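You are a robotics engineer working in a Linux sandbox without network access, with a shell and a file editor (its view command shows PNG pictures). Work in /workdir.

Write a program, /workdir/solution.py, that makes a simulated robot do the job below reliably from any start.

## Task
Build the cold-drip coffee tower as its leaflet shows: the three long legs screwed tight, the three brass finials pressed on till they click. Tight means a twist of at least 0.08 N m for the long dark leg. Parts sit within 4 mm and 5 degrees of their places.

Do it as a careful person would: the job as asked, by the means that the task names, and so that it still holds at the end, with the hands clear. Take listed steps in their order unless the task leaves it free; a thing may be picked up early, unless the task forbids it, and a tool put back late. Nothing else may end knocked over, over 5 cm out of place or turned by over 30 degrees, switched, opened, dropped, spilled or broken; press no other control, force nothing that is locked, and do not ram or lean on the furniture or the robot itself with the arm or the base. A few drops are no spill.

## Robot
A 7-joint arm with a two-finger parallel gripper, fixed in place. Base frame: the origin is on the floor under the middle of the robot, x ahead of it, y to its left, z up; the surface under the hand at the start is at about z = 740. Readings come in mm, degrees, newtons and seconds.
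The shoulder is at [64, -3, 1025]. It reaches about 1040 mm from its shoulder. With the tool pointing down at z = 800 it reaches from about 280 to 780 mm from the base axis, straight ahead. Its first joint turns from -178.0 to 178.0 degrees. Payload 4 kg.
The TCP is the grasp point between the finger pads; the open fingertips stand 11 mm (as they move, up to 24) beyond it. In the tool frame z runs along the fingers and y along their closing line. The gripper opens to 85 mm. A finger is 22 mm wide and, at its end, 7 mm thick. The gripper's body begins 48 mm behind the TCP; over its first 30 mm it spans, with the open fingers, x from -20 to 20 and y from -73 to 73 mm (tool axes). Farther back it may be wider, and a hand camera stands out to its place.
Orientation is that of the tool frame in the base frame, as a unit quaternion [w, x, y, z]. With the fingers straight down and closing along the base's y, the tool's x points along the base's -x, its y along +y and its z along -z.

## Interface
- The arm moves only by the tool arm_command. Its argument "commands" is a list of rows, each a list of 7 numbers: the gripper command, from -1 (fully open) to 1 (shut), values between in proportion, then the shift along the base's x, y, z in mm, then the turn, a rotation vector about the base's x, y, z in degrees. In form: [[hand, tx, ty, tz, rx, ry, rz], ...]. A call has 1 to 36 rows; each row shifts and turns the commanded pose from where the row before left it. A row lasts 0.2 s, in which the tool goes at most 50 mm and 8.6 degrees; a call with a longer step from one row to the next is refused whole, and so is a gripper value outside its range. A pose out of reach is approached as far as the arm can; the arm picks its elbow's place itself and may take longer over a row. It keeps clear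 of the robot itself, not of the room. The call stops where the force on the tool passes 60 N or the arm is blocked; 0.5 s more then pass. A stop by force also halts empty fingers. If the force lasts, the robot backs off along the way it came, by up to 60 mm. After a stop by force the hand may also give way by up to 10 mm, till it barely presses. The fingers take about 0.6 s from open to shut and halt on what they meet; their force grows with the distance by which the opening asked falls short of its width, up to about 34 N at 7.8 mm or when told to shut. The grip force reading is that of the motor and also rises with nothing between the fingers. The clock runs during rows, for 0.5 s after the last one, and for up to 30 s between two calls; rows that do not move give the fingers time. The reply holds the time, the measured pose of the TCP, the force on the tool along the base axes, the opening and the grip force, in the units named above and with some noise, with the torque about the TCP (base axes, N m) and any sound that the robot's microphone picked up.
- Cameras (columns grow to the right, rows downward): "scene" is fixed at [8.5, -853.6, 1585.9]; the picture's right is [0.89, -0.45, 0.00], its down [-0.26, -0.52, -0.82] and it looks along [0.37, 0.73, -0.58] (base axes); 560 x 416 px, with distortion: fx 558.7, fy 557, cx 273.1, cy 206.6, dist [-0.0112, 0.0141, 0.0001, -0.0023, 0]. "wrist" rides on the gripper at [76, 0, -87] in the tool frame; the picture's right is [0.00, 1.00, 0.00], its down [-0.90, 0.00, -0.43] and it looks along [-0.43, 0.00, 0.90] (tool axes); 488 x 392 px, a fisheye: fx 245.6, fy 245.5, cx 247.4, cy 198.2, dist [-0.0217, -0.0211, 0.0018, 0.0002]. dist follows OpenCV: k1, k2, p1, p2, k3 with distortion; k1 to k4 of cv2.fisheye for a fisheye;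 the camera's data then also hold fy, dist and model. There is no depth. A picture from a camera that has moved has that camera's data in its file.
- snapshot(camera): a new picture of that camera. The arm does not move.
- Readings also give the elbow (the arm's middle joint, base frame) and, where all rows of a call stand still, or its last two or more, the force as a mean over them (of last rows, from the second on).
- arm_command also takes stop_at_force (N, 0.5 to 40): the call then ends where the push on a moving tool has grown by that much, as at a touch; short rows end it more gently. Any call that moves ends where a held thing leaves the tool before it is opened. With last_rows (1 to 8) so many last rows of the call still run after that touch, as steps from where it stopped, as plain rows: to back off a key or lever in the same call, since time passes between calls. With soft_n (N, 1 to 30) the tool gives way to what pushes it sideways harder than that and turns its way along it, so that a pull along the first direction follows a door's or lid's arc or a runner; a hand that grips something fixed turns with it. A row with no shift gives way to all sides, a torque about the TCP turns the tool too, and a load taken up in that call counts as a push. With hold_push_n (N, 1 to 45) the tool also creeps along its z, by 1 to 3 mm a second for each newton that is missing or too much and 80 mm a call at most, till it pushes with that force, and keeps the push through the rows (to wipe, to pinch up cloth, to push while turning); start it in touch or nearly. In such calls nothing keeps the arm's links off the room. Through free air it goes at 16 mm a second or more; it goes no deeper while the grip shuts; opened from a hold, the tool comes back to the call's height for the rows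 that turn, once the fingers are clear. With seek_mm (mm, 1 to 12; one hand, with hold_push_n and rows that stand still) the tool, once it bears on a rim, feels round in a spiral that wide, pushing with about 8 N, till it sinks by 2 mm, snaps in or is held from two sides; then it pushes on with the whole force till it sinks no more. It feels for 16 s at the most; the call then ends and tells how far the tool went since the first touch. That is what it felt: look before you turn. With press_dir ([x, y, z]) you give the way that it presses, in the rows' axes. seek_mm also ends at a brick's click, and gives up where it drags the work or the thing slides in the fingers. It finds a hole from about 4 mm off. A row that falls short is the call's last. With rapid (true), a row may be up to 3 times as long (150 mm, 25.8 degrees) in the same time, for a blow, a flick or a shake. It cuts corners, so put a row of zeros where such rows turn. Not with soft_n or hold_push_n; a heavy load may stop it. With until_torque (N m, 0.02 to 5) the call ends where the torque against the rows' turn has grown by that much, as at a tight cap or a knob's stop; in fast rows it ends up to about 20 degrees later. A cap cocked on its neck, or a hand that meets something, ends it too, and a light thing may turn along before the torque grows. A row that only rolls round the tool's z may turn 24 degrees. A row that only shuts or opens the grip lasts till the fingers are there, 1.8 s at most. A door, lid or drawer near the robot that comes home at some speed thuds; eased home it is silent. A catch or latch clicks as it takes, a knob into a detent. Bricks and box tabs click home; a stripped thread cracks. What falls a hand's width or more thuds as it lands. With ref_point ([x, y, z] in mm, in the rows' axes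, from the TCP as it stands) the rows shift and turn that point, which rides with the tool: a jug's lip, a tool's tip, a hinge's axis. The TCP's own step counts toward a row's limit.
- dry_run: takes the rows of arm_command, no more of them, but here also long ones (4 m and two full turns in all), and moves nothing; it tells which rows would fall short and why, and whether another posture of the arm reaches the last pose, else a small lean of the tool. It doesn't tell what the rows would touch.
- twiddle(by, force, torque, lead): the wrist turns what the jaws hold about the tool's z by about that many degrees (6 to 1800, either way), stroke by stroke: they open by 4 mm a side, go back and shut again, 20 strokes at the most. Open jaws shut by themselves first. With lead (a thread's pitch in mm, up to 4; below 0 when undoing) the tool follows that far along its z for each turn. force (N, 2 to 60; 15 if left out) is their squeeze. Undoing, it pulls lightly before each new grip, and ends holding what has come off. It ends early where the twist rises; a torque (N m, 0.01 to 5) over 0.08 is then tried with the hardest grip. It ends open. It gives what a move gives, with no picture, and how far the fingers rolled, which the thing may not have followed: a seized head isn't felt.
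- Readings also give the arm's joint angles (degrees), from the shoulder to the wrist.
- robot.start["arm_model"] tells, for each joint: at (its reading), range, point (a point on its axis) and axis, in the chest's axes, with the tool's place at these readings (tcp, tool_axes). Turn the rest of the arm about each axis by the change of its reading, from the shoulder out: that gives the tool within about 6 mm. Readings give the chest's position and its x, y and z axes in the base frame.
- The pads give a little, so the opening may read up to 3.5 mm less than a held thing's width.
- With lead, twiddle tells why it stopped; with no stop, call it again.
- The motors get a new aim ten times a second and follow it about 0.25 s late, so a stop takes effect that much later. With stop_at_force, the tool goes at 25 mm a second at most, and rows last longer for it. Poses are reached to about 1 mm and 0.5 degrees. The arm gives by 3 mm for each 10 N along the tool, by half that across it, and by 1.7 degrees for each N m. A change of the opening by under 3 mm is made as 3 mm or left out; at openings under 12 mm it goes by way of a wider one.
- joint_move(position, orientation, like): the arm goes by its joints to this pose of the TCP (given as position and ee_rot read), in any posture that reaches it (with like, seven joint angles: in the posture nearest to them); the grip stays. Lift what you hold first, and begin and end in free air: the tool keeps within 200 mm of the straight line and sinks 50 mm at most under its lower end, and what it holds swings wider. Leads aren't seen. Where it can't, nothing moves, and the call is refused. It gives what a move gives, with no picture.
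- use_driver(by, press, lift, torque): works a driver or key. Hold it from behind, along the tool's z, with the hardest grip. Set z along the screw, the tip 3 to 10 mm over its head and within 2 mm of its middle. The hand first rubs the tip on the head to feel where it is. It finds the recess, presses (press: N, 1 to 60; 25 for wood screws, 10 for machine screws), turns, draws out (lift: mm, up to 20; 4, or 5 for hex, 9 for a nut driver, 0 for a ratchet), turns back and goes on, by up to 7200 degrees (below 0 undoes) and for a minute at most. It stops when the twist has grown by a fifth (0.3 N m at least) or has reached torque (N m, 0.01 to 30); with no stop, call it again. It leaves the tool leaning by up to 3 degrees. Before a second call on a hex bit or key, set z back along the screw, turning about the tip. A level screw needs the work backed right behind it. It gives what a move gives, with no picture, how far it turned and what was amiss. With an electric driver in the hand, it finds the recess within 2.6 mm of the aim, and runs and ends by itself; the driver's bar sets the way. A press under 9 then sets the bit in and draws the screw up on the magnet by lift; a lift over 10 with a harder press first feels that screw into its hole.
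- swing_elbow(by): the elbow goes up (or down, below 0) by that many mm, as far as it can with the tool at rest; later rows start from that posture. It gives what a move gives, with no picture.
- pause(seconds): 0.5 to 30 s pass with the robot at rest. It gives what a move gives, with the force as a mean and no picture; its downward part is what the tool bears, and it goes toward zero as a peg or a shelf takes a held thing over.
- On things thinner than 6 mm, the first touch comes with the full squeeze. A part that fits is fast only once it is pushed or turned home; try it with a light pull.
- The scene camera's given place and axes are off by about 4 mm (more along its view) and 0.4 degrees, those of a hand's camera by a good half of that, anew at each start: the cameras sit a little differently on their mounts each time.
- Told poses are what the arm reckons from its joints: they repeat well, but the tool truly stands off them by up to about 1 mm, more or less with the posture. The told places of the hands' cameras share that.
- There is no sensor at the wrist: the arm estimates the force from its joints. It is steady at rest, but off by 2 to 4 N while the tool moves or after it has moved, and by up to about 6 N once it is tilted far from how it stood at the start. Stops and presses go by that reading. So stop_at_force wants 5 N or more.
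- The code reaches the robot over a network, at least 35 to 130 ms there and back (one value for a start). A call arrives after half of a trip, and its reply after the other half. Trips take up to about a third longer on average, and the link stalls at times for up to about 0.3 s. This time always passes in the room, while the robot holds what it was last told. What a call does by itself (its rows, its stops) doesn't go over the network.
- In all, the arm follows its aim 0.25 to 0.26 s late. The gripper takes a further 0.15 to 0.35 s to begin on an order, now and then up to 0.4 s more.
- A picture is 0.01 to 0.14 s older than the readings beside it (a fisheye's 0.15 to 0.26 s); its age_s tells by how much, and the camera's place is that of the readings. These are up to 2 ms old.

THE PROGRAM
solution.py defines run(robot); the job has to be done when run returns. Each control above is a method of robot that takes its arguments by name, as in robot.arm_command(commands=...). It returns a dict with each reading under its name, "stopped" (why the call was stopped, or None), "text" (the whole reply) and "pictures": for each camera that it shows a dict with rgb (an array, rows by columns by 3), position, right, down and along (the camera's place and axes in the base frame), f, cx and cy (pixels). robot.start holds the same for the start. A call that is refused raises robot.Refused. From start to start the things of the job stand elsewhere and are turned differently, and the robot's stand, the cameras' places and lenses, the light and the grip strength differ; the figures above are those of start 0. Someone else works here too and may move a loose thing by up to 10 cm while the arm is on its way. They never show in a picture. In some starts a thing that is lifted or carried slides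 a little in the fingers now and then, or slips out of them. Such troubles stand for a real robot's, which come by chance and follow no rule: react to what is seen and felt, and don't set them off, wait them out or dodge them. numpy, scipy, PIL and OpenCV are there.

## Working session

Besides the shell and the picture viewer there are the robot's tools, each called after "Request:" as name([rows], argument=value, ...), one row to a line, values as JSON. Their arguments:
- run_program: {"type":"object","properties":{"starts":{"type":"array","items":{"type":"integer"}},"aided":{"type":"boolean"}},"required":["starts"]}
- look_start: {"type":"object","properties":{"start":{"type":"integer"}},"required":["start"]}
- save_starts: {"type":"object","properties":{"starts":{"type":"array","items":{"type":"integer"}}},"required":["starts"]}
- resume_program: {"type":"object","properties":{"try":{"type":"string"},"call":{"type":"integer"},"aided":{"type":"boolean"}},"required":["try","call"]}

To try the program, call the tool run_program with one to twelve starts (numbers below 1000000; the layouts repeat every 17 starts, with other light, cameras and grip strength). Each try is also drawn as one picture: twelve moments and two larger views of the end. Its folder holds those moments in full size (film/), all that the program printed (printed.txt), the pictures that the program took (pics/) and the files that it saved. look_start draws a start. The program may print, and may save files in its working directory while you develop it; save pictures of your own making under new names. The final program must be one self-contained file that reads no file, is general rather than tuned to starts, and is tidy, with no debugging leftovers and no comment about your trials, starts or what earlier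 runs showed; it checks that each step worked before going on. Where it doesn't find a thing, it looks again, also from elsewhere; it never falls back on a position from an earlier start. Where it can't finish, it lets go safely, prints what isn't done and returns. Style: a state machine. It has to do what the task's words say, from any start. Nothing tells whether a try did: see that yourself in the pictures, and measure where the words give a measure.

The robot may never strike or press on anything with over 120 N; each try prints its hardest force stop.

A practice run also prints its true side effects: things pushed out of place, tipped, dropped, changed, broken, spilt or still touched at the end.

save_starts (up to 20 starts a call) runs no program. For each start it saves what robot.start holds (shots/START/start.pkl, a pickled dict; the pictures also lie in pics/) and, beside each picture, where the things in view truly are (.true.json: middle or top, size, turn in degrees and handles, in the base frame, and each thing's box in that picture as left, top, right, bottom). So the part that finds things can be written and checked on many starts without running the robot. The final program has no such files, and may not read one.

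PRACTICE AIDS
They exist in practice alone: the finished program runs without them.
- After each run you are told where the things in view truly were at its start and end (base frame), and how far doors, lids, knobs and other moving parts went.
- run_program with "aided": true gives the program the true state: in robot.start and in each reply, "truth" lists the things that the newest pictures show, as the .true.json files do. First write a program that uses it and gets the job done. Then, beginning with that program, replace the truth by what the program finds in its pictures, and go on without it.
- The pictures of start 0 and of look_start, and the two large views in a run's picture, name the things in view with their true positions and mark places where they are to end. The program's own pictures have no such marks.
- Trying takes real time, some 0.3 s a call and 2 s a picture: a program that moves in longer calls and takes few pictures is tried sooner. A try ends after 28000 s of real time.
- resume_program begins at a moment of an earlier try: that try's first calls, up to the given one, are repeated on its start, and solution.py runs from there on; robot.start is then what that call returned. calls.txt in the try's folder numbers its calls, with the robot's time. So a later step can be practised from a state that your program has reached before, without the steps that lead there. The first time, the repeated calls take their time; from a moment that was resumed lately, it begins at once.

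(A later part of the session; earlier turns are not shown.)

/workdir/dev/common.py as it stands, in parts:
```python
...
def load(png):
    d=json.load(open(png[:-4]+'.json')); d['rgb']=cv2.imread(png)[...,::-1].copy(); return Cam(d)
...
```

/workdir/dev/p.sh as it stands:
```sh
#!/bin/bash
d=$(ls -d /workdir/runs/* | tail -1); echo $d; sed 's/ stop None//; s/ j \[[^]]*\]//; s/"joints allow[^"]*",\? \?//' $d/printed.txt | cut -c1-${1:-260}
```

```bash
cd /workdir; d=$(ls -d runs/* | tail -1); sed 's/ stop None//; s/ j \[[^]]*\]//; s/ T \[[^]]*\]//; s/stop stopped in row \([0-9]*\).*/STOP \1/' $d/printed.txt | grep -v "^    \[\|^lift\|^back\|^fine" | cut -c1-130 | head -62
```

```text
move [ 541.8  518.  1080. ] t 675.0 p [524.1, 443.4, 1078.8] F [-0.9, -0.8, -0.6] o 68.5 0.0
grip [0] t 680.1 p [542.0, 517.7, 776.0] F [-0.1, 0.0, 0.1] o 51.7 33.4
move [ 541.8  518.  1080. ] t 684.6 p [540.6, 517.4, 929.1] F [0.6, -0.6, -0.4] o 51.7 33.0
[([487.0, 148.0, 882.0], -92.0, 0), ([554.0, 469.0, 916.0], -88.0, 1)]
move [477.3 196.6 929.1] t 687.8 p [479.5, 199.2, 931.7] F [7.4, 6.1, 0.7] o 52.1 34.1
move [ 477.3  196.6 1020. ] t 689.3 p [475.1, 192.4, 1017.2] F [1.1, 0.0, -1.4] o 52.1 32.8
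touch None t 696.2 p [477.3, 196.6, 1002.8] F [1.7, -0.2, 1.9] o 51.7 33.1 STOP 21
push None t 698.4 p [477.4, 196.8, 1002.5] F [1.9, -0.2, 6.8] o 51.7 33.0
[([475.0, 125.0, 882.0], -95.0, 0), ([487.0, 148.0, 1001.0], -92.0, 11)]
move [ 477.3  196.7 1080. ] t 701.1 p [477.2, 196.5, 1076.7] F [0.6, -0.2, 1.2] o 68.9 0.2
grip [0] t 710.3 p [286.2, 95.0, 766.8] F [0.4, 0.0, 1.4] o 18.9 34.2
touch None t 724.2 p [533.8, 146.5, 994.1] F [0.4, -0.3, -0.3] o 18.9 34.1
[([291.0, -90.0, 750.0], 9.0, 0), ([533.0, 147.0, 978.0], -128.0, 1)]
push None t 726.9 p [534.0, 145.9, 989.2] F [0.2, 0.0, 5.6] o 18.9 33.7
[([291.0, -90.0, 750.0], 9.0, 0), ([534.0, 146.0, 973.0], -128.0, 1)]
grip [0] t 731.2 p [533.1, 146.2, 1027.2] F [-0.5, -0.3, 0.4] o 0.0 27.0
touch None t 738.6 p [533.7, 146.5, 997.7] F [0.1, -0.3, 1.1] o 0.0 27.6
[533.7, 146.5, 995.3] [0.1, -0.5, 1.1] None
[533.6, 146.7, 994.1] [-0.1, -0.5, 0.5] None
[533.6, 146.4, 992.1] [-0.5, -0.4, 0.8] None
[533.6, 146.6, 990.1] [-0.4, -0.5, 0.8] None
[533.8, 146.6, 987.8] [-0.1, -0.6, 0.5] None
[533.8, 146.7, 985.9] [0.4, -0.7, 0.2] None
[533.7, 146.5, 983.9] [0.1, -0.1, 0.0] None
[533.5, 146.6, 981.6] [-0.7, -0.1, 0.0] None
[533.5, 146.7, 979.4] [-1.2, -0.1, 0.1] None
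[533.2, 145.7, 978.2] [-1.3, -0.1, -0.1] None
[533.5, 146.2, 976.2] [-1.1, -0.4, -0.3] None
[533.6, 146.2, 974.1] [-0.6, -1.0, 0.1] None
[533.6, 146.2, 972.0] [-0.6, -0.3, -0.1] None
[533.4, 146.3, 969.9] [-0.8, -0.4, 0.4] None
[([291.0, -90.0, 750.0], 9.0, 0), ([533.0, 146.0, 896.0], -132.0, 0)]
grip [0] t 766.9 p [291.1, -90.0, 766.7] F [0.5, -0.2, 0.4] o 18.9 33.8
touch None t 783.3 p [444.0, 208.8, 995.2] F [0.1, -2.4, 3.3] o 18.9 33.9
[([443.0, 209.0, 979.0], 49.0, 0), ([533.0, 146.0, 896.0], -132.0, 0)]
push None t 786.1 p [444.2, 209.0, 995.1] F [0.0, -2.0, 6.9] o 18.9 33.9
[([444.0, 209.0, 978.0], 49.0, 0), ([533.0, 146.0, 896.0], -132.0, 0)]
grip [0] t 790.4 p [443.1, 209.1, 1034.6] F [0.5, -1.9, 0.2] o 0.0 27.0
touch None t 797.8 p [443.7, 208.6, 997.8] F [0.8, -0.4, -0.1] o 0.0 27.3
[443.9, 208.6, 995.6] [1.1, -0.7, -0.1] None
[443.9, 208.6, 993.8] [1.3, -0.5, 0.4] None
[443.5, 208.5, 991.5] [1.4, -0.2, 0.7] None
[443.6, 208.3, 989.3] [1.6, -0.3, 1.1] None
[443.9, 208.6, 987.4] [1.4, -0.4, 0.9] None
[443.8, 208.6, 986.3] [1.2, -0.4, 0.9] None
[443.7, 208.6, 984.2] [1.0, -0.3, 0.2] None
[443.8, 208.7, 982.2] [0.7, -0.4, 1.2] None
[443.8, 208.6, 980.3] [0.3, -0.2, 1.3] None
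[443.8, 208.8, 978.1] [0.0, -0.3, 1.7] None
[443.8, 208.7, 975.9] [0.6, -0.2, 1.9] None
[443.9, 208.8, 974.0] [0.4, 0.3, 2.2] None
[443.8, 208.7, 972.0] [0.0, 0.4, 1.8] None
[443.7, 208.6, 969.7] [0.3, 0.2, 1.5] None
[([438.0, 369.0, 749.0], 174.0, 90), ([533.0, 146.0, 896.0], -132.0, 0)]
grip [0] t 824.4 p [288.6, 162.3, 767.0] F [-0.3, -1.1, 1.1] o 18.9 33.4
touch None t 842.4 p [439.5, 89.6, 994.2] F [1.5, -1.0, 0.4] o 18.9 33.8
[([438.0, 369.0, 749.0], 174.0, 90), ([533.0, 146.0, 896.0], -132.0, 0)]
push None t 845.1 p [440.2, 89.8, 989.4] F [1.3, -0.7, 5.5] o 18.9 34.0
[([438.0, 369.0, 749.0], 174.0, 90), ([533.0, 146.0, 896.0], -132.0, 0)]
grip [0] t 849.4 p [439.3, 90.2, 1029.2] F [1.2, -0.8, 0.9] o 0.0 27.3
touch None t 856.7 p [439.6, 89.4, 997.6] F [0.8, -0.5, 0.3] o 0.0 27.0
[439.6, 89.4, 995.3] [0.9, -0.2, 0.0] None
```

```bash
cd /workdir; ls; ls dev runs; cat dev/common.py; cat dev/arm0.py
```

```text
dev
pics
runs
shots
solution.py
start0
tmp
dev:
arm0.py
common.py
m1.py
m2.py
meas.py
p.sh

runs:
002_start0
003_start0
004_start0
005_start0
006_start0
007_start0
008_start0
009_start0
010_start0
import numpy as np, cv2, json, pickle
from scipy.spatial.transform import Rotation as Rot

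def unit(v):
    v=np.asarray(v,float); return v/np.linalg.norm(v,axis=-1,keepdims=True)

class Cam:
    def __init__(s,d):
        s.p=np.array(d['position'],float)
        R=np.array([d['right'],d['down'],d['along']],float)
        u,_,vt=np.linalg.svd(R); s.R=u@vt
        s.fx=d['f']; s.fy=d.get('fy',d['f']); s.cx=d['cx']; s.cy=d['cy']
        s.k=np.array(d.get('dist',[0]*5),float); s.fish=d.get('model')=='fisheye'
        s.rgb=d.get('rgb')
        s.K=np.array([[s.fx,0,s.cx],[0,s.fy,s.cy],[0,0,1]])
    def proj(s,P):
        q=(np.asarray(P,float)-s.p)@s.R.T
        x,y,z=q[...,0],q[...,1],q[...,2]
        if s.fish:
            r=np.hypot(x,y)+1e-9; t=np.arctan2(r,z); t2=t*t
            d=t*(1+t2*(s.k[0]+t2*(s.k[1]+t2*(s.k[2]+t2*s.k[3]))))/r
            a,b=x*d,y*d
        else:
            z=np.maximum(z,1e-3); x=x/z;y=y/z; r2=x*x+y*y
            g=1+r2*(s.k[0]+r2*(s.k[1]+r2*s.k[4]))
            a=x*g+2*s.k[2]*x*y+s.k[3]*(r2+2*x*x); b=y*g+s.k[2]*(r2+2*y*y)+2*s.k[3]*x*y
        return np.stack([s.fx*a+s.cx,s.fy*b+s.cy],-1)
    def ray(s,uv):
        uv=np.asarray(uv,float); a=(uv[...,0]-s.cx)/s.fx; b=(uv[...,1]-s.cy)/s.fy
        if s.fish:
            d=np.hypot(a,b)+1e-9; t=d.copy()
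            for _ in range(12):
                t2=t*t; t=d/(1+t2*(s.k[0]+t2*(s.k[1]+t2*(s.k[2]+t2*s.k[3]))))
            v=np.stack([a/d*np.sin(t),b/d*np.sin(t),np.cos(t)],-1)
        else:
            x,y=a.copy(),b.copy()
            for _ in range(8):
                r2=x*x+y*y; g=1+r2*(s.k[0]+r2*(s.k[1]+r2*s.k[4]))
                x,y=(a-2*s.k[2]*x*y-s.k[3]*(r2+2*x*x))/g,(b-s.k[2]*(r2+2*y*y)-2*s.k[3]*x*y)/g
            v=unit(np.stack([x,y,np.ones_like(x)],-1))
        return v@s.R
    def onz(s,uv,z):
        v=s.ray(uv); return s.p+v*((z-s.p[2])/v[...,2])[...,None]

def load(png):
    d=json.load(open(png[:-4]+'.json')); d['rgb']=cv2.imread(png)[...,::-1].copy(); return Cam(d)
def save(name,rgb): cv2.imwrite(name,np.ascontiguousarray(rgb[...,::-1]))
def plane_view(c,o,ex,ey,w,h,res):
    xs=(np.arange(int(w/res))+.5)*res-w/2; ys=(np.arange(int(h/res))+.5)*res-h/2
    P=np.asarray(o,float)+xs[None,:,None]*np.asarray(ex,float)+ys[:,None,None]*np.asarray(ey,float)
    uv=c.proj(P).astype(np.float32)
    return cv2.remap(c.rgb,uv[...,0],uv[...,1],cv2.INTER_CUBIC)
def tri(cams,uvs):
    A=np.zeros((3,3));b=np.zeros(3)
    for c,uv in zip(cams,uvs):
        v=c.ray(np.array(uv,float)); M=np.eye(3)-np.outer(v,v); A+=M; b+=M@c.p
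    return np.linalg.solve(A,b)
import numpy as np, pickle
from scipy.spatial.transform import Rotation as Rot
def q2r(q): return Rot.from_quat([q[1],q[2],q[3],q[0]])
def r2q(r):
    q=r.as_quat(); return [float(q[3]),float(q[0]),float(q[1]),float(q[2])]
def down(yaw,tilt=0):
    # tool x points along azimuth yaw; tilt>0 swings tool z toward the azimuth
    return Rot.from_euler('z',yaw,degrees=True)*Rot.from_euler('y',-tilt,degrees=True)*Rot.from_euler('x',180,degrees=True)
class Arm:
    def __init__(s,robot):
        s.r=robot; s.last=robot.start; s.g=-1.0
    @property
    def p(s): return np.array(s.last['position'])
    @property
    def R(s): return q2r(s.last['ee_rot'])
    def cmd(s,rows,**k):
        s.last=s.r.arm_command(commands=[[float(x) for x in r] for r in rows],**k); return s.last
    def move(s,p,R=None,step=45,rot=8,**k):
        R=s.R if R is None else R
        d=np.array(p,float)-s.p; w=(R*s.R.inv()).as_rotvec(degrees=True)
        n=int(max(1,np.ceil(np.linalg.norm(d)/step),np.ceil(np.linalg.norm(w)/rot)))
        rows=[[s.g,*(d/n),*(w/n)]]*n
        while rows:
            s.cmd(rows[:36],**k); rows=rows[36:]
            if s.last['stopped']: break
        s.show('move',p); return s.last
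    def show(s,tag,p=None):
        if tag=="move" and not s.last["stopped"] and np.linalg.norm(s.p-p)<2.5: return
        l=s.last
        print(tag,None if p is None else np.round(p,1),'t',l['t'],'p',l['position'],'F',l['wrist_force'],'T',l['ft_torque'],'o',l['opening'],l['finger_force'],'j',l['joint angles'],'stop',l['stopped'],flush=True)
    def snap(s,cam='wrist'):
        return s.r.snapshot(camera=cam)
    def grip(s,w,n=1):
        s.g=float(np.clip(1-2*w/85,-1,1)); s.cmd([[s.g,0,0,0,0,0,0]]*n); s.show('grip',[w]) if s.last['finger_force']>3 else None
    def fine(s,p,R,tip=0,tol=0.4,n=6):
        p=np.array(p,float)
        for i in range(n):
            e=(p+R.apply([0,0,tip]))-(s.p+s.R.apply([0,0,tip])); w=(R*s.R.inv()).as_rotvec(degrees=True)
            if np.linalg.norm(e[:2])<tol and np.linalg.norm(w)<0.5: break
            k=0.7; s.cmd([[s.g,*((p-s.p)*k),*(w*k)],[s.g,0,0,0,0,0,0]])
        if i>4: print('fine',i,e.round(2),w.round(2))
    def say(s,tag):
        s.show(tag); print('   ',s.last['ee_rot'],[l for l in s.last['text'].split('\n') if l.split(':')[0] not in ('t','position','ee_rot','wrist_force','ft_torque','opening','finger_force','joint angles','elbow','chest position','chest axes')])
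    def touch(s,dz,f=6,step=2,**k):
        n=int(np.ceil(abs(dz)/step)); s.cmd([[s.g,0,0,dz/n,0,0,0]]*n,stop_at_force=f,**k); s.say('touch')
    def truth(s,name):
        r=s.snap('scene'); print([(t['centre'],t['yaw'],t['tilt']) for t in r['truth'] if name in t['name']])
def tip(w): return 11+np.sqrt(57.15**2-(w/2-5.44)**2)-43.5-0.4
B=np.array([475.75,144.9]); STUD=[B+[57.6,0.1],B+[-34.6,59.3],B+[-34.3,-59.5]]
def pick(a,xy,z,yaw,w0,hi=1020,w=0):
    R=down(yaw); a.move([*a.p[:2],hi]); a.grip(w0); a.move([*xy,hi],R); a.move([*xy,z+60],R); a.snap(); a.move([*xy,z],R,step=20); a.fine([*xy,z],R)
    a.grip(w); a.cmd([[a.g,0,0,3,0,0,0]]*8); a.say('lift'); a.move([*xy,hi]); a.snap()
def over(a,xy,z,yaw,tipl=20):
    R=down(yaw); a.move([*xy,a.p[2]],R); a.move([*xy,z],R,step=25); a.fine([*xy,z],R,tipl); a.snap()
def home(a,p,yaw=None):
    az=np.degrees(np.arctan2(p[1],p[0]-60)); yaw=az if yaw is None else yaw
    a.last=a.r.joint_move(position=[float(x) for x in p],orientation=r2q(down(yaw)),like=[float(az),20,0,90,0,70,float(yaw-az)]); a.show('home')
def push(a,f,n=5,**k):
    a.cmd([[a.g,0,0,0,0,0,0]]*n,hold_push_n=f,**k); a.say('push')
def screw(a,S,az):
    z=a.p[2]; o=1-2*30/85
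    a.grip(30)
    for k in range(9):
        a.move([*S,z],down(az+40),rot=8) if k==0 else None
        a.fine([*S,z],down(az+96)) if False else None
        if k==0: a.move([*S,z],down(az+96))
        a.fine([*S,z],down(az+96),0,0.5,3)
        a.grip(0); T=[]
        a.cmd([[1,0,0,-0.5,0,0,0]])
        for j in range(4):
            a.cmd([[1,0,0,0,0,0,-24]]*2); T.append(a.last['ft_torque'][2])
        print('stroke',k,T,a.last['wrist_force'],a.last['joint angles'])
        a.g=o; a.cmd([[o,0,0,0,0,0,0]]+[[o,0,0,0,0,0,24]]*(8 if k<8 else 4))
    a.truth('long')
```

```bash
cd /workdir; cat dev/meas.py; cat dev/m1.py; cat dev/m2.py; cat solution.py | tail -80
```

```text
import sys; sys.path.insert(0,'/workdir/dev')
from common import *
from scipy.optimize import least_squares
from scipy.ndimage import map_coordinates, gaussian_filter1d
import copy
Z=np.array([0,0,1.])
def corr(c,m):
    d=copy.copy(c); d.p=c.p+m[:3]@c.R; d.R=Rot.from_rotvec(m[3:6],degrees=True).as_matrix().T@c.R; return d
def circ(c,r,z,n=48,sgn=1):
    a=np.arange(n)*2*np.pi/n; o=np.stack([np.cos(a),np.sin(a),0*a],1); t=np.stack([-np.sin(a),np.cos(a),0*a],1)
    return np.array([c[0],c[1],z])+r*o,t,o*sgn
def seg(a,b,out,n=20):
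    s=((np.arange(n)+1.5)/(n+2))[:,None]; a=np.array(a,float); b=np.array(b,float)
    return a+(b-a)*s,np.tile(unit(b-a),(n,1)),np.tile(out,(n,1))
def facing(P,O,cam): return ((cam.p-P)*O).sum(1)/np.linalg.norm(cam.p-P,axis=1)
def wall(c,r,z0,z1,cam,n=48,sgn=1,ref=None):
    P,T,O=circ(c,r,z1,n,sgn); f=facing(P,O,cam if ref is None else ref)>0
    P=P.copy(); P[f,2]=z0; return P,T,O
def flank(c,r,z0,z1,cam,n=8):
    d=cam.p[:2]-np.array(c[:2]); D=np.linalg.norm(d); a=np.arctan2(d[1],d[0]); b=np.arccos(min(r/D,1))
    out=[]
    for s in (1,-1):
        o=np.array([np.cos(a+s*b),np.sin(a+s*b),0]); out.append(seg(np.array([c[0],c[1],z0])+r*o,np.array([c[0],c[1],z1])+r*o,o,n))
    return [np.concatenate(x) for x in zip(*out)]
def gmask(uv):
    u,v=uv[...,0],uv[...,1]
    return (np.hypot(u-247,v-198)<235)&(u>4)&(u<483)&(v>4)&((v<224)|((abs(u-247)<72)&(v<325)))
def search(cam,P,T,O,w,R):
    uv=cam.proj(P); t=unit(cam.proj(P+0.2*T)-uv); n=np.stack([-t[:,1],t[:,0]],1)
    n*=np.sign(((cam.proj(P+0.2*O)-uv)*n).sum(1))[:,None]
    s=np.arange(-R-2,R+2.01,0.25); Q=(uv[:,None]+s[None,:,None]*n[:,None])
    im=cam.rgb.astype(np.float32)
    if LIN: im=(im/255)**2.2*255
    pr=sum(cv2.remap(im,(Q[...,0]+k*t[:,None,0]).astype(np.float32),(Q[...,1]+k*t[:,None,1]).astype(np.float32),cv2.INTER_CUBIC) for k in (-1,0,1))/3
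    g=-gaussian_filter1d(pr,2.5,axis=1,order=1)*4
    g=np.linalg.norm(g,axis=2) if w is None else g@np.array(w,float)
    gi=g[:,8:-8]; i=gi.argmax(1)+8; k=np.arange(len(i))
    a,b,c=g[k,i-1],g[k,i],g[k,i+1]; off=np.clip(0.5*(a-c)/np.minimum(a-2*b+c,-1e-6),-1,1)
    d=s[i]+off*0.25; ok=(b>2)&(b>=a)&(b>=c)&gmask(uv)
    return uv+d[:,None]*n,n,ok
LIN=False
def fit(cams,model,p0,free,mount=None,fitmount=False,Rs=(5,3,2,1.5),prior=None,verbose=True):
    p=dict(p0); mount=np.zeros(6) if mount is None else np.array(mount)
    for R in Rs:
        obs=[]; refs=[corr(c,mount) for c in cams]; pref=dict(p)
        for c in refs:
            o=[]
            for (P,T,O,w,vis) in model(p,c):
                m,n,ok=search(c,P,T,O,w,R); o.append((m,n,ok&vis,P))
            obs.append(o)
        def res(x,split=False):
            q=dict(p); q.update(zip(free,x)); mm=x[len(free):] if fitmount else mount; out=[]
            for c,o,rf in zip(cams,obs,refs):
                cc=corr(c,mm); r=[]
                for (P,T,O,w,vis),(m,n,ok,P0) in zip(model(q,rf),o):
                    rr=((cc.proj(P)-m)*n).sum(1); rr[np.abs(P[:,2]-P0[:,2])>3.5+1e9*0]*=1
                    r.append(rr[ok])
                out.append(r)
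            if split: return out
            return np.concatenate([np.concatenate(r) for r in out]+[0.02*(x[:len(free)]-np.array([p0[k] for k in free]))])
        x0=np.array([p[k] for k in free]+(list(mount) if fitmount else []))
        s=least_squares(res,x0,loss='cauchy',f_scale=max(0.3,R/5),diff_step=None,max_nfev=30)
        p.update(zip(free,s.x))
        if fitmount: mount=s.x[len(free):]
    if verbose:
        sp=res(s.x,True)
        print({k:round(float(p[k]),2) for k in free},'mount',mount.round(2))
        for r in sp: print('  ',' '.join(f'{len(x)}:{np.median(x):+.2f}/{np.std(x):.2f}' if len(x) else '-' for x in r))
    return p,mount
def draw(cams,model,p,mount,name,half=70,sc=4,cols=3):
    ims=[]
    for c in cams:
        c=corr(c,mount); im=cv2.resize(c.rgb,None,fx=sc,fy=sc,interpolation=cv2.INTER_CUBIC); al=[]
        for P,T,O,w,vis in model(p,c):
            for u in (c.proj(P)[vis&np.ones(len(P),bool)]+.5)*sc-.5:
                cv2.circle(im,(int(round(u[0])),int(round(u[1]))),1,(255,0,255),-1); al.append(u)
        m=np.mean(al,0); ims.append(cv2.getRectSubPix(im,(2*half*sc,2*half*sc),(float(int(m[0])),float(int(m[1])))))
    while len(ims)%cols: ims.append(ims[0]*0)
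    save(name,np.vstack([np.hstack(ims[i:i+cols]) for i in range(0,len(ims),cols)]))
def L(run,ks): return [load(f'/workdir/runs/{run}/pics/{k:03d}_wrist.png') for k in ks]
from meas import *
import meas
cams=L('003_start0',(29,33,36,40,44,47,51,54,58,62))
def base(p,c):
    a=np.radians(p['yaw']); ex=np.array([np.cos(a),np.sin(a),0]); ey=np.cross(Z,ex); o=np.array([p['x'],p['y'],p['z']])
    out=[]
    C=[o+ex*p['xf']+ey*p['yl'],o-ex*p['xn']+ey*p['yl'],o-ex*p['xn']-ey*p['yr'],o+ex*p['xf']-ey*p['yr']]
    for i,n in enumerate((ey,-ex,-ey,ex)):
        P,T,O=seg(C[i],C[(i+1)%4],n,30); out.append((P,T,O,(-.3,-.6,-.1),facing(P,O,c)<-0.02))
    W=(1,0.3,-1)
    out.append((*wall(o,p['ro'],p['z'],p['z']+p['h'],c),W,True))
    out.append((*wall(o,p['ri'],p['z'],p['z']+p['h2'],c,sgn=-1),W,True))
    for k in '123':
        s=o+ex*p['sx'+k]+ey*p['sy'+k]
        out.append((*wall(s,p['rs'],p['z'],p['z']+p['hs'],c,12),W,True))
    return out
c=cams[0]
p0=dict(x=469,y=140,z=756,yaw=-2,xf=82,xn=58,yl=83,yr=83,ro=33,ri=29,h=5,h2=4,sx1=62,sy1=0,sx2=-38,sy2=60,sx3=-38,sy3=-60,rs=2.5,hs=10)
if __name__=='__main__':
    p,m=fit(cams,base,p0,['x','y','yaw','xf','xn','yl','yr'],Rs=(12,8,5),verbose=False)
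    p,m=fit(cams,base,p,['x','y','z','yaw','xf','xn','yl','yr','ro','ri'],fitmount=True,Rs=(6,4),verbose=False)
    p,m=fit(cams,base,p,list(p),m,fitmount=True,Rs=(6,5,4,3,2,2))
    draw(cams[:6],base,p,m,'/workdir/tmp/a.png',half=100,sc=3)
    meas.LIN=True
    p,m=fit(cams,base,p,list(p),m,fitmount=True,Rs=(2,2))
from meas import *
import m1
cams=m1.cams
p0=dict(m1.p0); p0.update({'x': 475.75, 'y': 144.87, 'z': 760, 'yaw': 0.19, 'xf': 83.56, 'xn': 60.95, 'yl': 82.83, 'yr': 83.07, 'ro': 33.77, 'ri': 30.7, 'h': 6.84, 'h2': 7.36, 'sx1': 57.42, 'sy1': -0.1, 'sx2': -34.33, 'sy2': 59.3, 'sx3': -34.41, 'sy3': -59.24, 'rs': 2.26, 'hs': 11.56})
m=np.array([ 0.13,0.07,4.1,-0.68,0.28,-0.18])
def plate(p,c):
    a=np.radians(p['yaw']); ex=np.array([np.cos(a),np.sin(a),0]); ey=np.cross(Z,ex); o=np.array([p['x'],p['y'],p['z']])
    out=[]
    C=[o+ex*p['xf']+ey*p['yl'],o-ex*p['xn']+ey*p['yl'],o-ex*p['xn']-ey*p['yr'],o+ex*p['xf']-ey*p['yr']]
    W=(0.7,-1,0)
    for i,n in enumerate((ey,-ex,-ey,ex)):
        P,T,O=seg(C[i],C[(i+1)%4],n,30); out.append((P,T,O,W,facing(P,O,c)<-0.02))
    P,T,O=circ(o,p['r'],p['z'],48,-1); out.append((P,T,O,(1,-.5,0),facing(P,O,c)<0))
    for k in '123':
        s=o+ex*p['sx'+k]+ey*p['sy'+k]
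        P,T,O=circ(s,p['rs'],p['z'],16,-1); out.append((P,T,O,(1,-.5,0),True))
    return out
q0=dict(x=373,y=465,z=766,yaw=2,xf=73,xn=50,yl=75,yr=75,r=22,rs=4.5,sx1=57.5,sy1=0,sx2=-34.4,sy2=59.3,sx3=-34.4,sy3=-59.3)
pc=L('002_start0',(42,46))+L('003_start0',(123,129))
q,_=fit(pc,plate,q0,['x','y','z'],m,Rs=(6,4),verbose=False)
q,_=fit(pc,plate,q,list(q),m,Rs=(4,3,2))
draw(pc,plate,q,m,'/workdir/tmp/a.png',half=100,sc=3,cols=2)
def leg(p,c):
    o=[p['x'],p['y']]
    out=[(*flank(o,p['r'],760,p['zt'],c,12),(-.3,-.6,-.1),True)]
    P,T,O=circ(o,p['r'],p['zb'],24); out.append((P,T,O,(-.3,-.6,-.1),facing(P,O,c)>.1))
    P,T,O=circ(o,p['r'],p['zt'],24); out.append((P,T,O,(-.3,-.6,-.1),(facing(P,O,c)<0)&(facing(P,O,c)>-.45)))
    out.append((*flank(o,p['rp'],p['zt']+3,p['zt']+17,c,6),(1,.3,-1),True))
    return out
lc=L('003_start0',(69,75))+L('002_start0',(69,74))
for x,y,zt in ((657,4,874),(653,-51,874),(583,-47,840)):
    q,_=fit(lc,leg,dict(x=x,y=y,r=9,zb=754,zt=zt,rp=3.5),['x','y','r','zb','zt','rp'],m,Rs=(4,3,2))
draw(lc,leg,q,m,'/workdir/tmp/b.png',half=50,sc=5,cols=4)
        s.last=s.r.arm_command(commands=[[float(x) for x in r] for r in rows],**k); return s.last
    def move(s,p,R=None,step=45,rot=8,**k):
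        R=s.R if R is None else R
        d=np.array(p,float)-s.p; w=(R*s.R.inv()).as_rotvec(degrees=True)
        n=int(max(1,np.ceil(np.linalg.norm(d)/step),np.ceil(np.linalg.norm(w)/rot)))
        rows=[[s.g,*(d/n),*(w/n)]]*n
        while rows:
            s.cmd(rows[:36],**k); rows=rows[36:]
            if s.last['stopped']: break
        s.show('move',p); return s.last
    def show(s,tag,p=None):
        if tag=="move" and not s.last["stopped"] and np.linalg.norm(s.p-p)<2.5: return
        l=s.last
        print(tag,None if p is None else np.round(p,1),'t',l['t'],'p',l['position'],'F',l['wrist_force'],'T',l['ft_torque'],'o',l['opening'],l['finger_force'],'j',l['joint angles'],'stop',l['stopped'],flush=True)
    def snap(s,cam='wrist'):
        return s.r.snapshot(camera=cam)
    def grip(s,w,n=1):
        s.g=float(np.clip(1-2*w/85,-1,1)); s.cmd([[s.g,0,0,0,0,0,0]]*n); s.show('grip',[w]) if s.last['finger_force']>3 else None
    def fine(s,p,R,tip=0,tol=0.4,n=6):
        p=np.array(p,float)
        for i in range(n):
            e=(p+R.apply([0,0,tip]))-(s.p+s.R.apply([0,0,tip])); w=(R*s.R.inv()).as_rotvec(degrees=True)
            if np.linalg.norm(e[:2])<tol and np.linalg.norm(w)<0.5: break
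            k=0.7; s.cmd([[s.g,*((p-s.p)*k),*(w*k)],[s.g,0,0,0,0,0,0]])
        if i>4: print('fine',i,e.round(2),w.round(2))
    def say(s,tag):
        s.show(tag); print('   ',s.last['ee_rot'],[l for l in s.last['text'].split('\n') if l.split(':')[0] not in ('t','position','ee_rot','wrist_force','ft_torque','opening','finger_force','joint angles','elbow','chest position','chest axes')])
    def touch(s,dz,f=6,step=2,**k):
        n=int(np.ceil(abs(dz)/step)); s.cmd([[s.g,0,0,dz/n,0,0,0]]*n,stop_at_force=f,**k); s.say('touch')
    def truth(s,name):
        r=s.snap('scene'); print([(t['centre'],t['yaw'],t['tilt']) for t in r['truth'] if name in t['name']])
def tip(w): return 11+np.sqrt(57.15**2-(w/2-5.44)**2)-43.5-0.4
B=np.array([475.75,144.9]); STUD=[B+[57.6,0.1],B+[-34.6,59.3],B+[-34.3,-59.5]]
def pick(a,xy,z,yaw,w0,hi=1020,w=0):
    R=down(yaw); a.move([*a.p[:2],hi]); a.grip(w0); a.move([*xy,hi],R); a.move([*xy,z+60],R); a.snap(); a.move([*xy,z],R,step=20); a.fine([*xy,z],R)
    a.grip(w); a.cmd([[a.g,0,0,3,0,0,0]]*8); a.say('lift'); a.move([*xy,hi]); a.snap()
def over(a,xy,z,yaw,tipl=20):
    R=down(yaw); a.move([*xy,a.p[2]],R); a.move([*xy,z],R,step=25); a.fine([*xy,z],R,tipl); a.snap()
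def home(a,p,yaw=None):
    az=np.degrees(np.arctan2(p[1],p[0]-60)); yaw=az if yaw is None else yaw
    a.last=a.r.joint_move(position=[float(x) for x in p],orientation=r2q(down(yaw)),like=[float(az),20,0,90,0,70,float(yaw-az)]); a.show('home')
def push(a,f,n=5,**k):
    a.cmd([[a.g,0,0,0,0,0,0]]*n,hold_push_n=f,**k); a.say('push')
def screw(a,S,az):
    z=a.p[2]; o=1-2*30/85
    a.grip(30)
    for k in range(9):
        a.move([*S,z],down(az+40),rot=8) if k==0 else None
        a.fine([*S,z],down(az+96)) if False else None
        if k==0: a.move([*S,z],down(az+96))
        a.fine([*S,z],down(az+96),0,0.5,3)
        a.grip(0); T=[]
        a.cmd([[1,0,0,-0.5,0,0,0]])
        for j in range(4):
            a.cmd([[1,0,0,0,0,0,-24]]*2); T.append(a.last['ft_torque'][2])
        print('stroke',k,T,a.last['wrist_force'],a.last['joint angles'])
        a.g=o; a.cmd([[o,0,0,0,0,0,0]]+[[o,0,0,0,0,0,24]]*(8 if k<8 else 4))
    a.truth('long')
def down_to(a,f=6,dz=-30):
    a.touch(dz,step=1); push(a,f,8)
_a=np.radians(-1.9); EX=np.array([np.cos(_a),np.sin(_a)]); EY=np.array([-EX[1],EX[0]])
B=np.array([475.7,148.2]); STUD=[B+EX*57.6,B-EX*34.4+EY*59.5,B-EX*34.4-EY*59.5]
def run(robot):
    a=Arm(robot); a.g=0; a.last=robot.pause(seconds=0.5)
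    ex=np.array([np.cos(np.radians(2)),np.sin(np.radians(2))]); ey=np.array([-ex[1],ex[0]])
    pick(a,np.array([555,470])-ex*11.5+ey*48.4,755+tip(53),2,68,hi=1080); a.truth('plate'); over(a,B+EY*48.4,1020,-1.9); down_to(a,8,-36); a.truth('plate'); a.snap()
    a.grip(68); a.move([*a.p[:2],1080]); a.snap()
    for k,(L,S,yaw) in enumerate((((286,94),STUD[0],0),((291,-90),STUD[1],30),((288.5,162),STUD[2],-30))):
        pick(a,L,743+tip(19),-10,36,hi=1080); over(a,S,1024,yaw,25); a.touch(-30,step=1); a.truth('finial')
        for f in (6,):
            push(a,f,10); a.truth('finial')
        a.cmd([[1,0,0,a.last['wrist_force'][2]*0.3,0,0,0]]); a.say('back')
        a.grip(36); a.move(a.p+[0,0,40]); a.snap(); a.grip(0); a.move([*S,1028]); a.touch(-30,step=1)
        for i in range(14):
            a.cmd([[1,0,0,-2,0,0,0],[1,0,0,0,0,0,0]]); print(a.last['position'],a.last['wrist_force'],a.last.get('heard'))
            if a.last['wrist_force'][2]>45 or (k and 'heard' in a.last): break
        a.move([*S,1080]); a.truth('finial'); a.snap()
    pick(a,(560,342),820,0,82,hi=1120); over(a,B,1060,0,80); down_to(a); a.grip(75); a.truth('tank'); a.move([*B,1110]); a.snap()
    pick(a,(440,-94),749+tip(60),-30,82,hi=1120); over(a,B,1085,0); down_to(a); a.grip(75); a.truth('tank lid'); a.move([*B,1120]); a.snap()
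    pick(a,(337,-9),843+tip(18),0,40,hi=1200); a.truth('valve'); over(a,B,1180,0,115); a.touch(-36,step=1); a.truth('valve');a.touch(-72,step=2); a.truth('valve'); push(a,6,8); a.truth('valve'); a.grip(40); a.move([*B,1150]); a.snap(); a.move([400,-100,1150]); a.truth('valve')
```

View /workdir/start0/pics/000_scene.png

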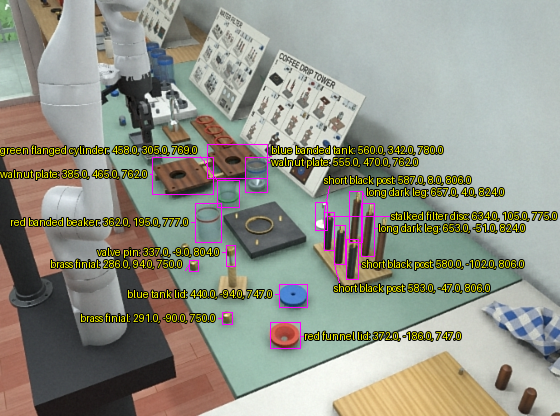

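```bash
cd /workdir; python3 -c "
import cv2,numpy as np
for g in range(3):
    ims=[cv2.imread(f'shots/{k}/pics/000_scene.png') for k in range(g*6,min(17,g*6+6))]
    ims=[cv2.resize(i,(560,416)) for i in ims]
    while len(ims)<6: ims.append(ims[0]*0)
    cv2.imwrite(f'tmp/sc{g}.png',np.vstack([np.hstack(ims[:3]),np.hstack(ims[3:])]))
"
python3 -c "
import json
for k in range(17):
    t=json.load(open(f'shots/{k}/pics/000_scene.true.json'))
    if k==0: print(str(t)[:900])
    t=t['things'] if isinstance(t,dict) else t
    s=''
    for x in t:
        c=x.get('centre') or x.get('top'); n=x['name']
        n={'walnut plate':'PL','long dark leg':'L','short black post':'p','brass finial':'f','red banded beaker':'BK','blue banded tank':'TK','green flanged cylinder':'CY','stalked filter disc':'FI','valve pin':'VP','red funnel lid':'RL','blue tank lid':'BL'}.get(n,n)
        s+=f' {n}({c[0]:.0f},{c[1]:.0f}'+(f',y{x[\"yaw\"]:.0f}' if n=='PL' else '')+')'
    print(k,s)
"
```

```text
{'time_s': 0.0, 'things': [{'name': 'walnut plate', 'centre': [385.0, 465.0, 762.0], 'size': [150.0, 123.0, 8.0], 'yaw': -88.0, 'tilt': 0, 'foot_top_z': [758.0, 766.0], 'box': [152, 157, 213, 194]}, {'name': 'walnut plate', 'centre': [555.0, 470.0, 762.0], 'size': [150.0, 123.0, 8.0], 'yaw': -88.0, 'tilt': 0, 'foot_top_z': [758.0, 766.0], 'box': [207, 144, 267, 178]}, {'name': 'short black post', 'centre': [587.0, 8.0, 806.0], 'size': [18.0, 18.0, 104.0], 'yaw': -94.0, 'tilt': 0, 'foot_top_z': [754.0, 858.0], 'box': [324, 212, 334, 250]}, {'name': 'short black post', 'centre': [583.0, -47.0, 806.0], 'size': [18.0, 18.0, 104.0], 'yaw': -94.0, 'tilt': 0, 'foot_top_z': [754.0, 858.0], 'box': [334, 225, 345, 264]}, {'name': 'short black post', 'centre': [580.0, -102.0, 806.0], 'size': [18.0, 18.0, 104.0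], 'yaw': -94.0, 'tilt': 0, 'foot_top_z': [754.0, 858.0], 'box': [346, 239, 358, 279]}, {'
0  PL(385,465,y-88) PL(555,470,y-88) p(587,8) p(583,-47) p(580,-102) BK(362,195) RL(372,-186) CY(458,305) FI(634,105) TK(560,342) BL(440,-94) VP(337,-9) L(657,4) f(291,-90) L(653,-51) f(286,94)
1  PL(420,397,y-88) PL(590,403,y-88) p(565,-48) p(567,-103) p(569,-158) BK(398,38) RL(337,-281) CY(693,248) FI(364,-112) TK(394,251) BL(725,-128) VP(454,-81) L(634,-46) f(340,113) L(637,-101) f(432,-223)
2  PL(321,504,y-88) PL(491,511,y-88) p(503,36) p(508,-19) p(513,-73) BK(349,135) RL(491,-185) CY(576,379) FI(326,-144) TK(307,369) BL(732,-149) VP(400,-22) L(573,42) f(414,52) L(578,-12) f(315,274)
3  PL(462,553,y-91) PL(632,550,y-91) p(592,135) p(597,81) p(603,26) BK(463,424) RL(398,-58) CY(422,185) FI(507,64) TK(410,284) BL(682,-64) VP(412,70) L(662,142) f(814,160) L(667,88) f(748,343)
4  PL(385,533,y-94) PL(555,522,y-94) p(466,57) p(469,2) p(472,-53) BK(471,349) RL(411,-134) CY(320,203) FI(771,9) TK(365,300) BL(298,94) VP(352,-9) L(535,61) f(305,396) L(539,6) f(309,-114)
5  PL(378,504,y-86) PL(548,515,y-86) p(513,13) p(512,-42) p(510,-97) BK(503,360) RL(350,118) CY(399,209) FI(596,-169) TK(409,356) BL(425,-150) VP(413,1) L(582,12) f(429,144) L(581,-43) f(321,-139)
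6  PL(453,411,y-90) PL(623,410,y-90) p(582,-37) p(578,-92) p(575,-147) BK(516,260) RL(450,-166) CY(411,283) FI(664,49) TK(374,123) BL(359,-257) VP(358,-102) L(652,-41) f(578,-233) L(648,-96) f(321,4)
7  PL(428,517,y-93) PL(598,508,y-93) p(524,40) p(518,-15) p(512,-70) BK(632,223) RL(430,-77) CY(383,336) FI(695,5) TK(281,386) BL(331,-63) VP(365,23) L(594,32) f(503,-137) L(588,-22) f(343,212)
8  PL(706,111,y-133) PL(830,-5,y-133) p(493,-284) p(458,-326) p(423,-369) BK(406,-168) RL(616,-525) CY(660,-31) FI(423,-498) TK(471,-42) BL(256,-405) VP(309,-219) L(547,-328) f(506,-108) L(512,-371) f(587,-441)
9  PL(538,521,y-99) PL(706,495,y-99) p(670,43) p(659,-11) p(649,-65) BK(735,346) RL(629,-182) CY(611,332) FI(817,-67) TK(491,366) BL(463,-97) VP(492,114) L(738,30) f(516,224) L(728,-25) f(749,156)
10  PL(507,436,y-99) PL(675,410,y-99) p(660,-50) p(660,-105) p(660,-160) BK(680,272) RL(827,-256) CY(494,99) FI(833,15) TK(484,1) BL(529,-300) VP(525,-103) L(730,-50) f(536,-214) L(730,-105) f(696,-248)
11  PL(692,120,y-125) PL(831,22,y-125) p(506,-280) p(468,-319) p(429,-358) BK(710,-248) RL(652,-477) CY(721,-77) FI(390,-475) TK(420,-131) BL(263,-361) VP(371,-225) L(556,-329) f(301,-168) L(517,-368) f(619,-30)
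12  PL(487,544,y-99) PL(654,517,y-99) p(658,46) p(657,-9) p(656,-64) BK(716,353) RL(687,-216) CY(487,132) FI(580,-138) TK(488,302) BL(551,-59) VP(455,16) L(728,45) f(415,-116) L(727,-10) f(783,237)
13  PL(423,458,y-88) PL(593,463,y-88) p(538,2) p(543,-53) p(549,-107) BK(570,314) RL(756,-85) CY(412,290) FI(488,-188) TK(394,180) BL(417,-107) VP(382,3) L(608,9) f(717,59) L(613,-46) f(451,26)
14  PL(455,389,y-91) PL(625,386,y-91) p(596,-46) p(603,-101) p(610,-155) BK(650,246) RL(465,-307) CY(409,116) FI(847,-121) TK(474,261) BL(429,-184) VP(439,-99) L(665,-37) f(457,15) L(672,-92) f(517,-113)
15  PL(465,505,y-89) PL(635,508,y-89) p(595,4) p(606,-50) p(617,-104) BK(480,374) RL(508,-158) CY(399,120) FI(724,163) TK(378,334) BL(403,-77) VP(510,-64) L(664,18) f(437,-167) L(675,-36) f(726,82)
16  PL(460,587,y-101) PL(626,553,y-101) p(591,81) p(589,26) p(586,-29) BK(656,407) RL(426,93) CY(421,413) FI(704,188) TK(379,265) BL(498,-117) VP(443,-19) L(661,78) f(658,267) L(658,23) f(753,-96)
```

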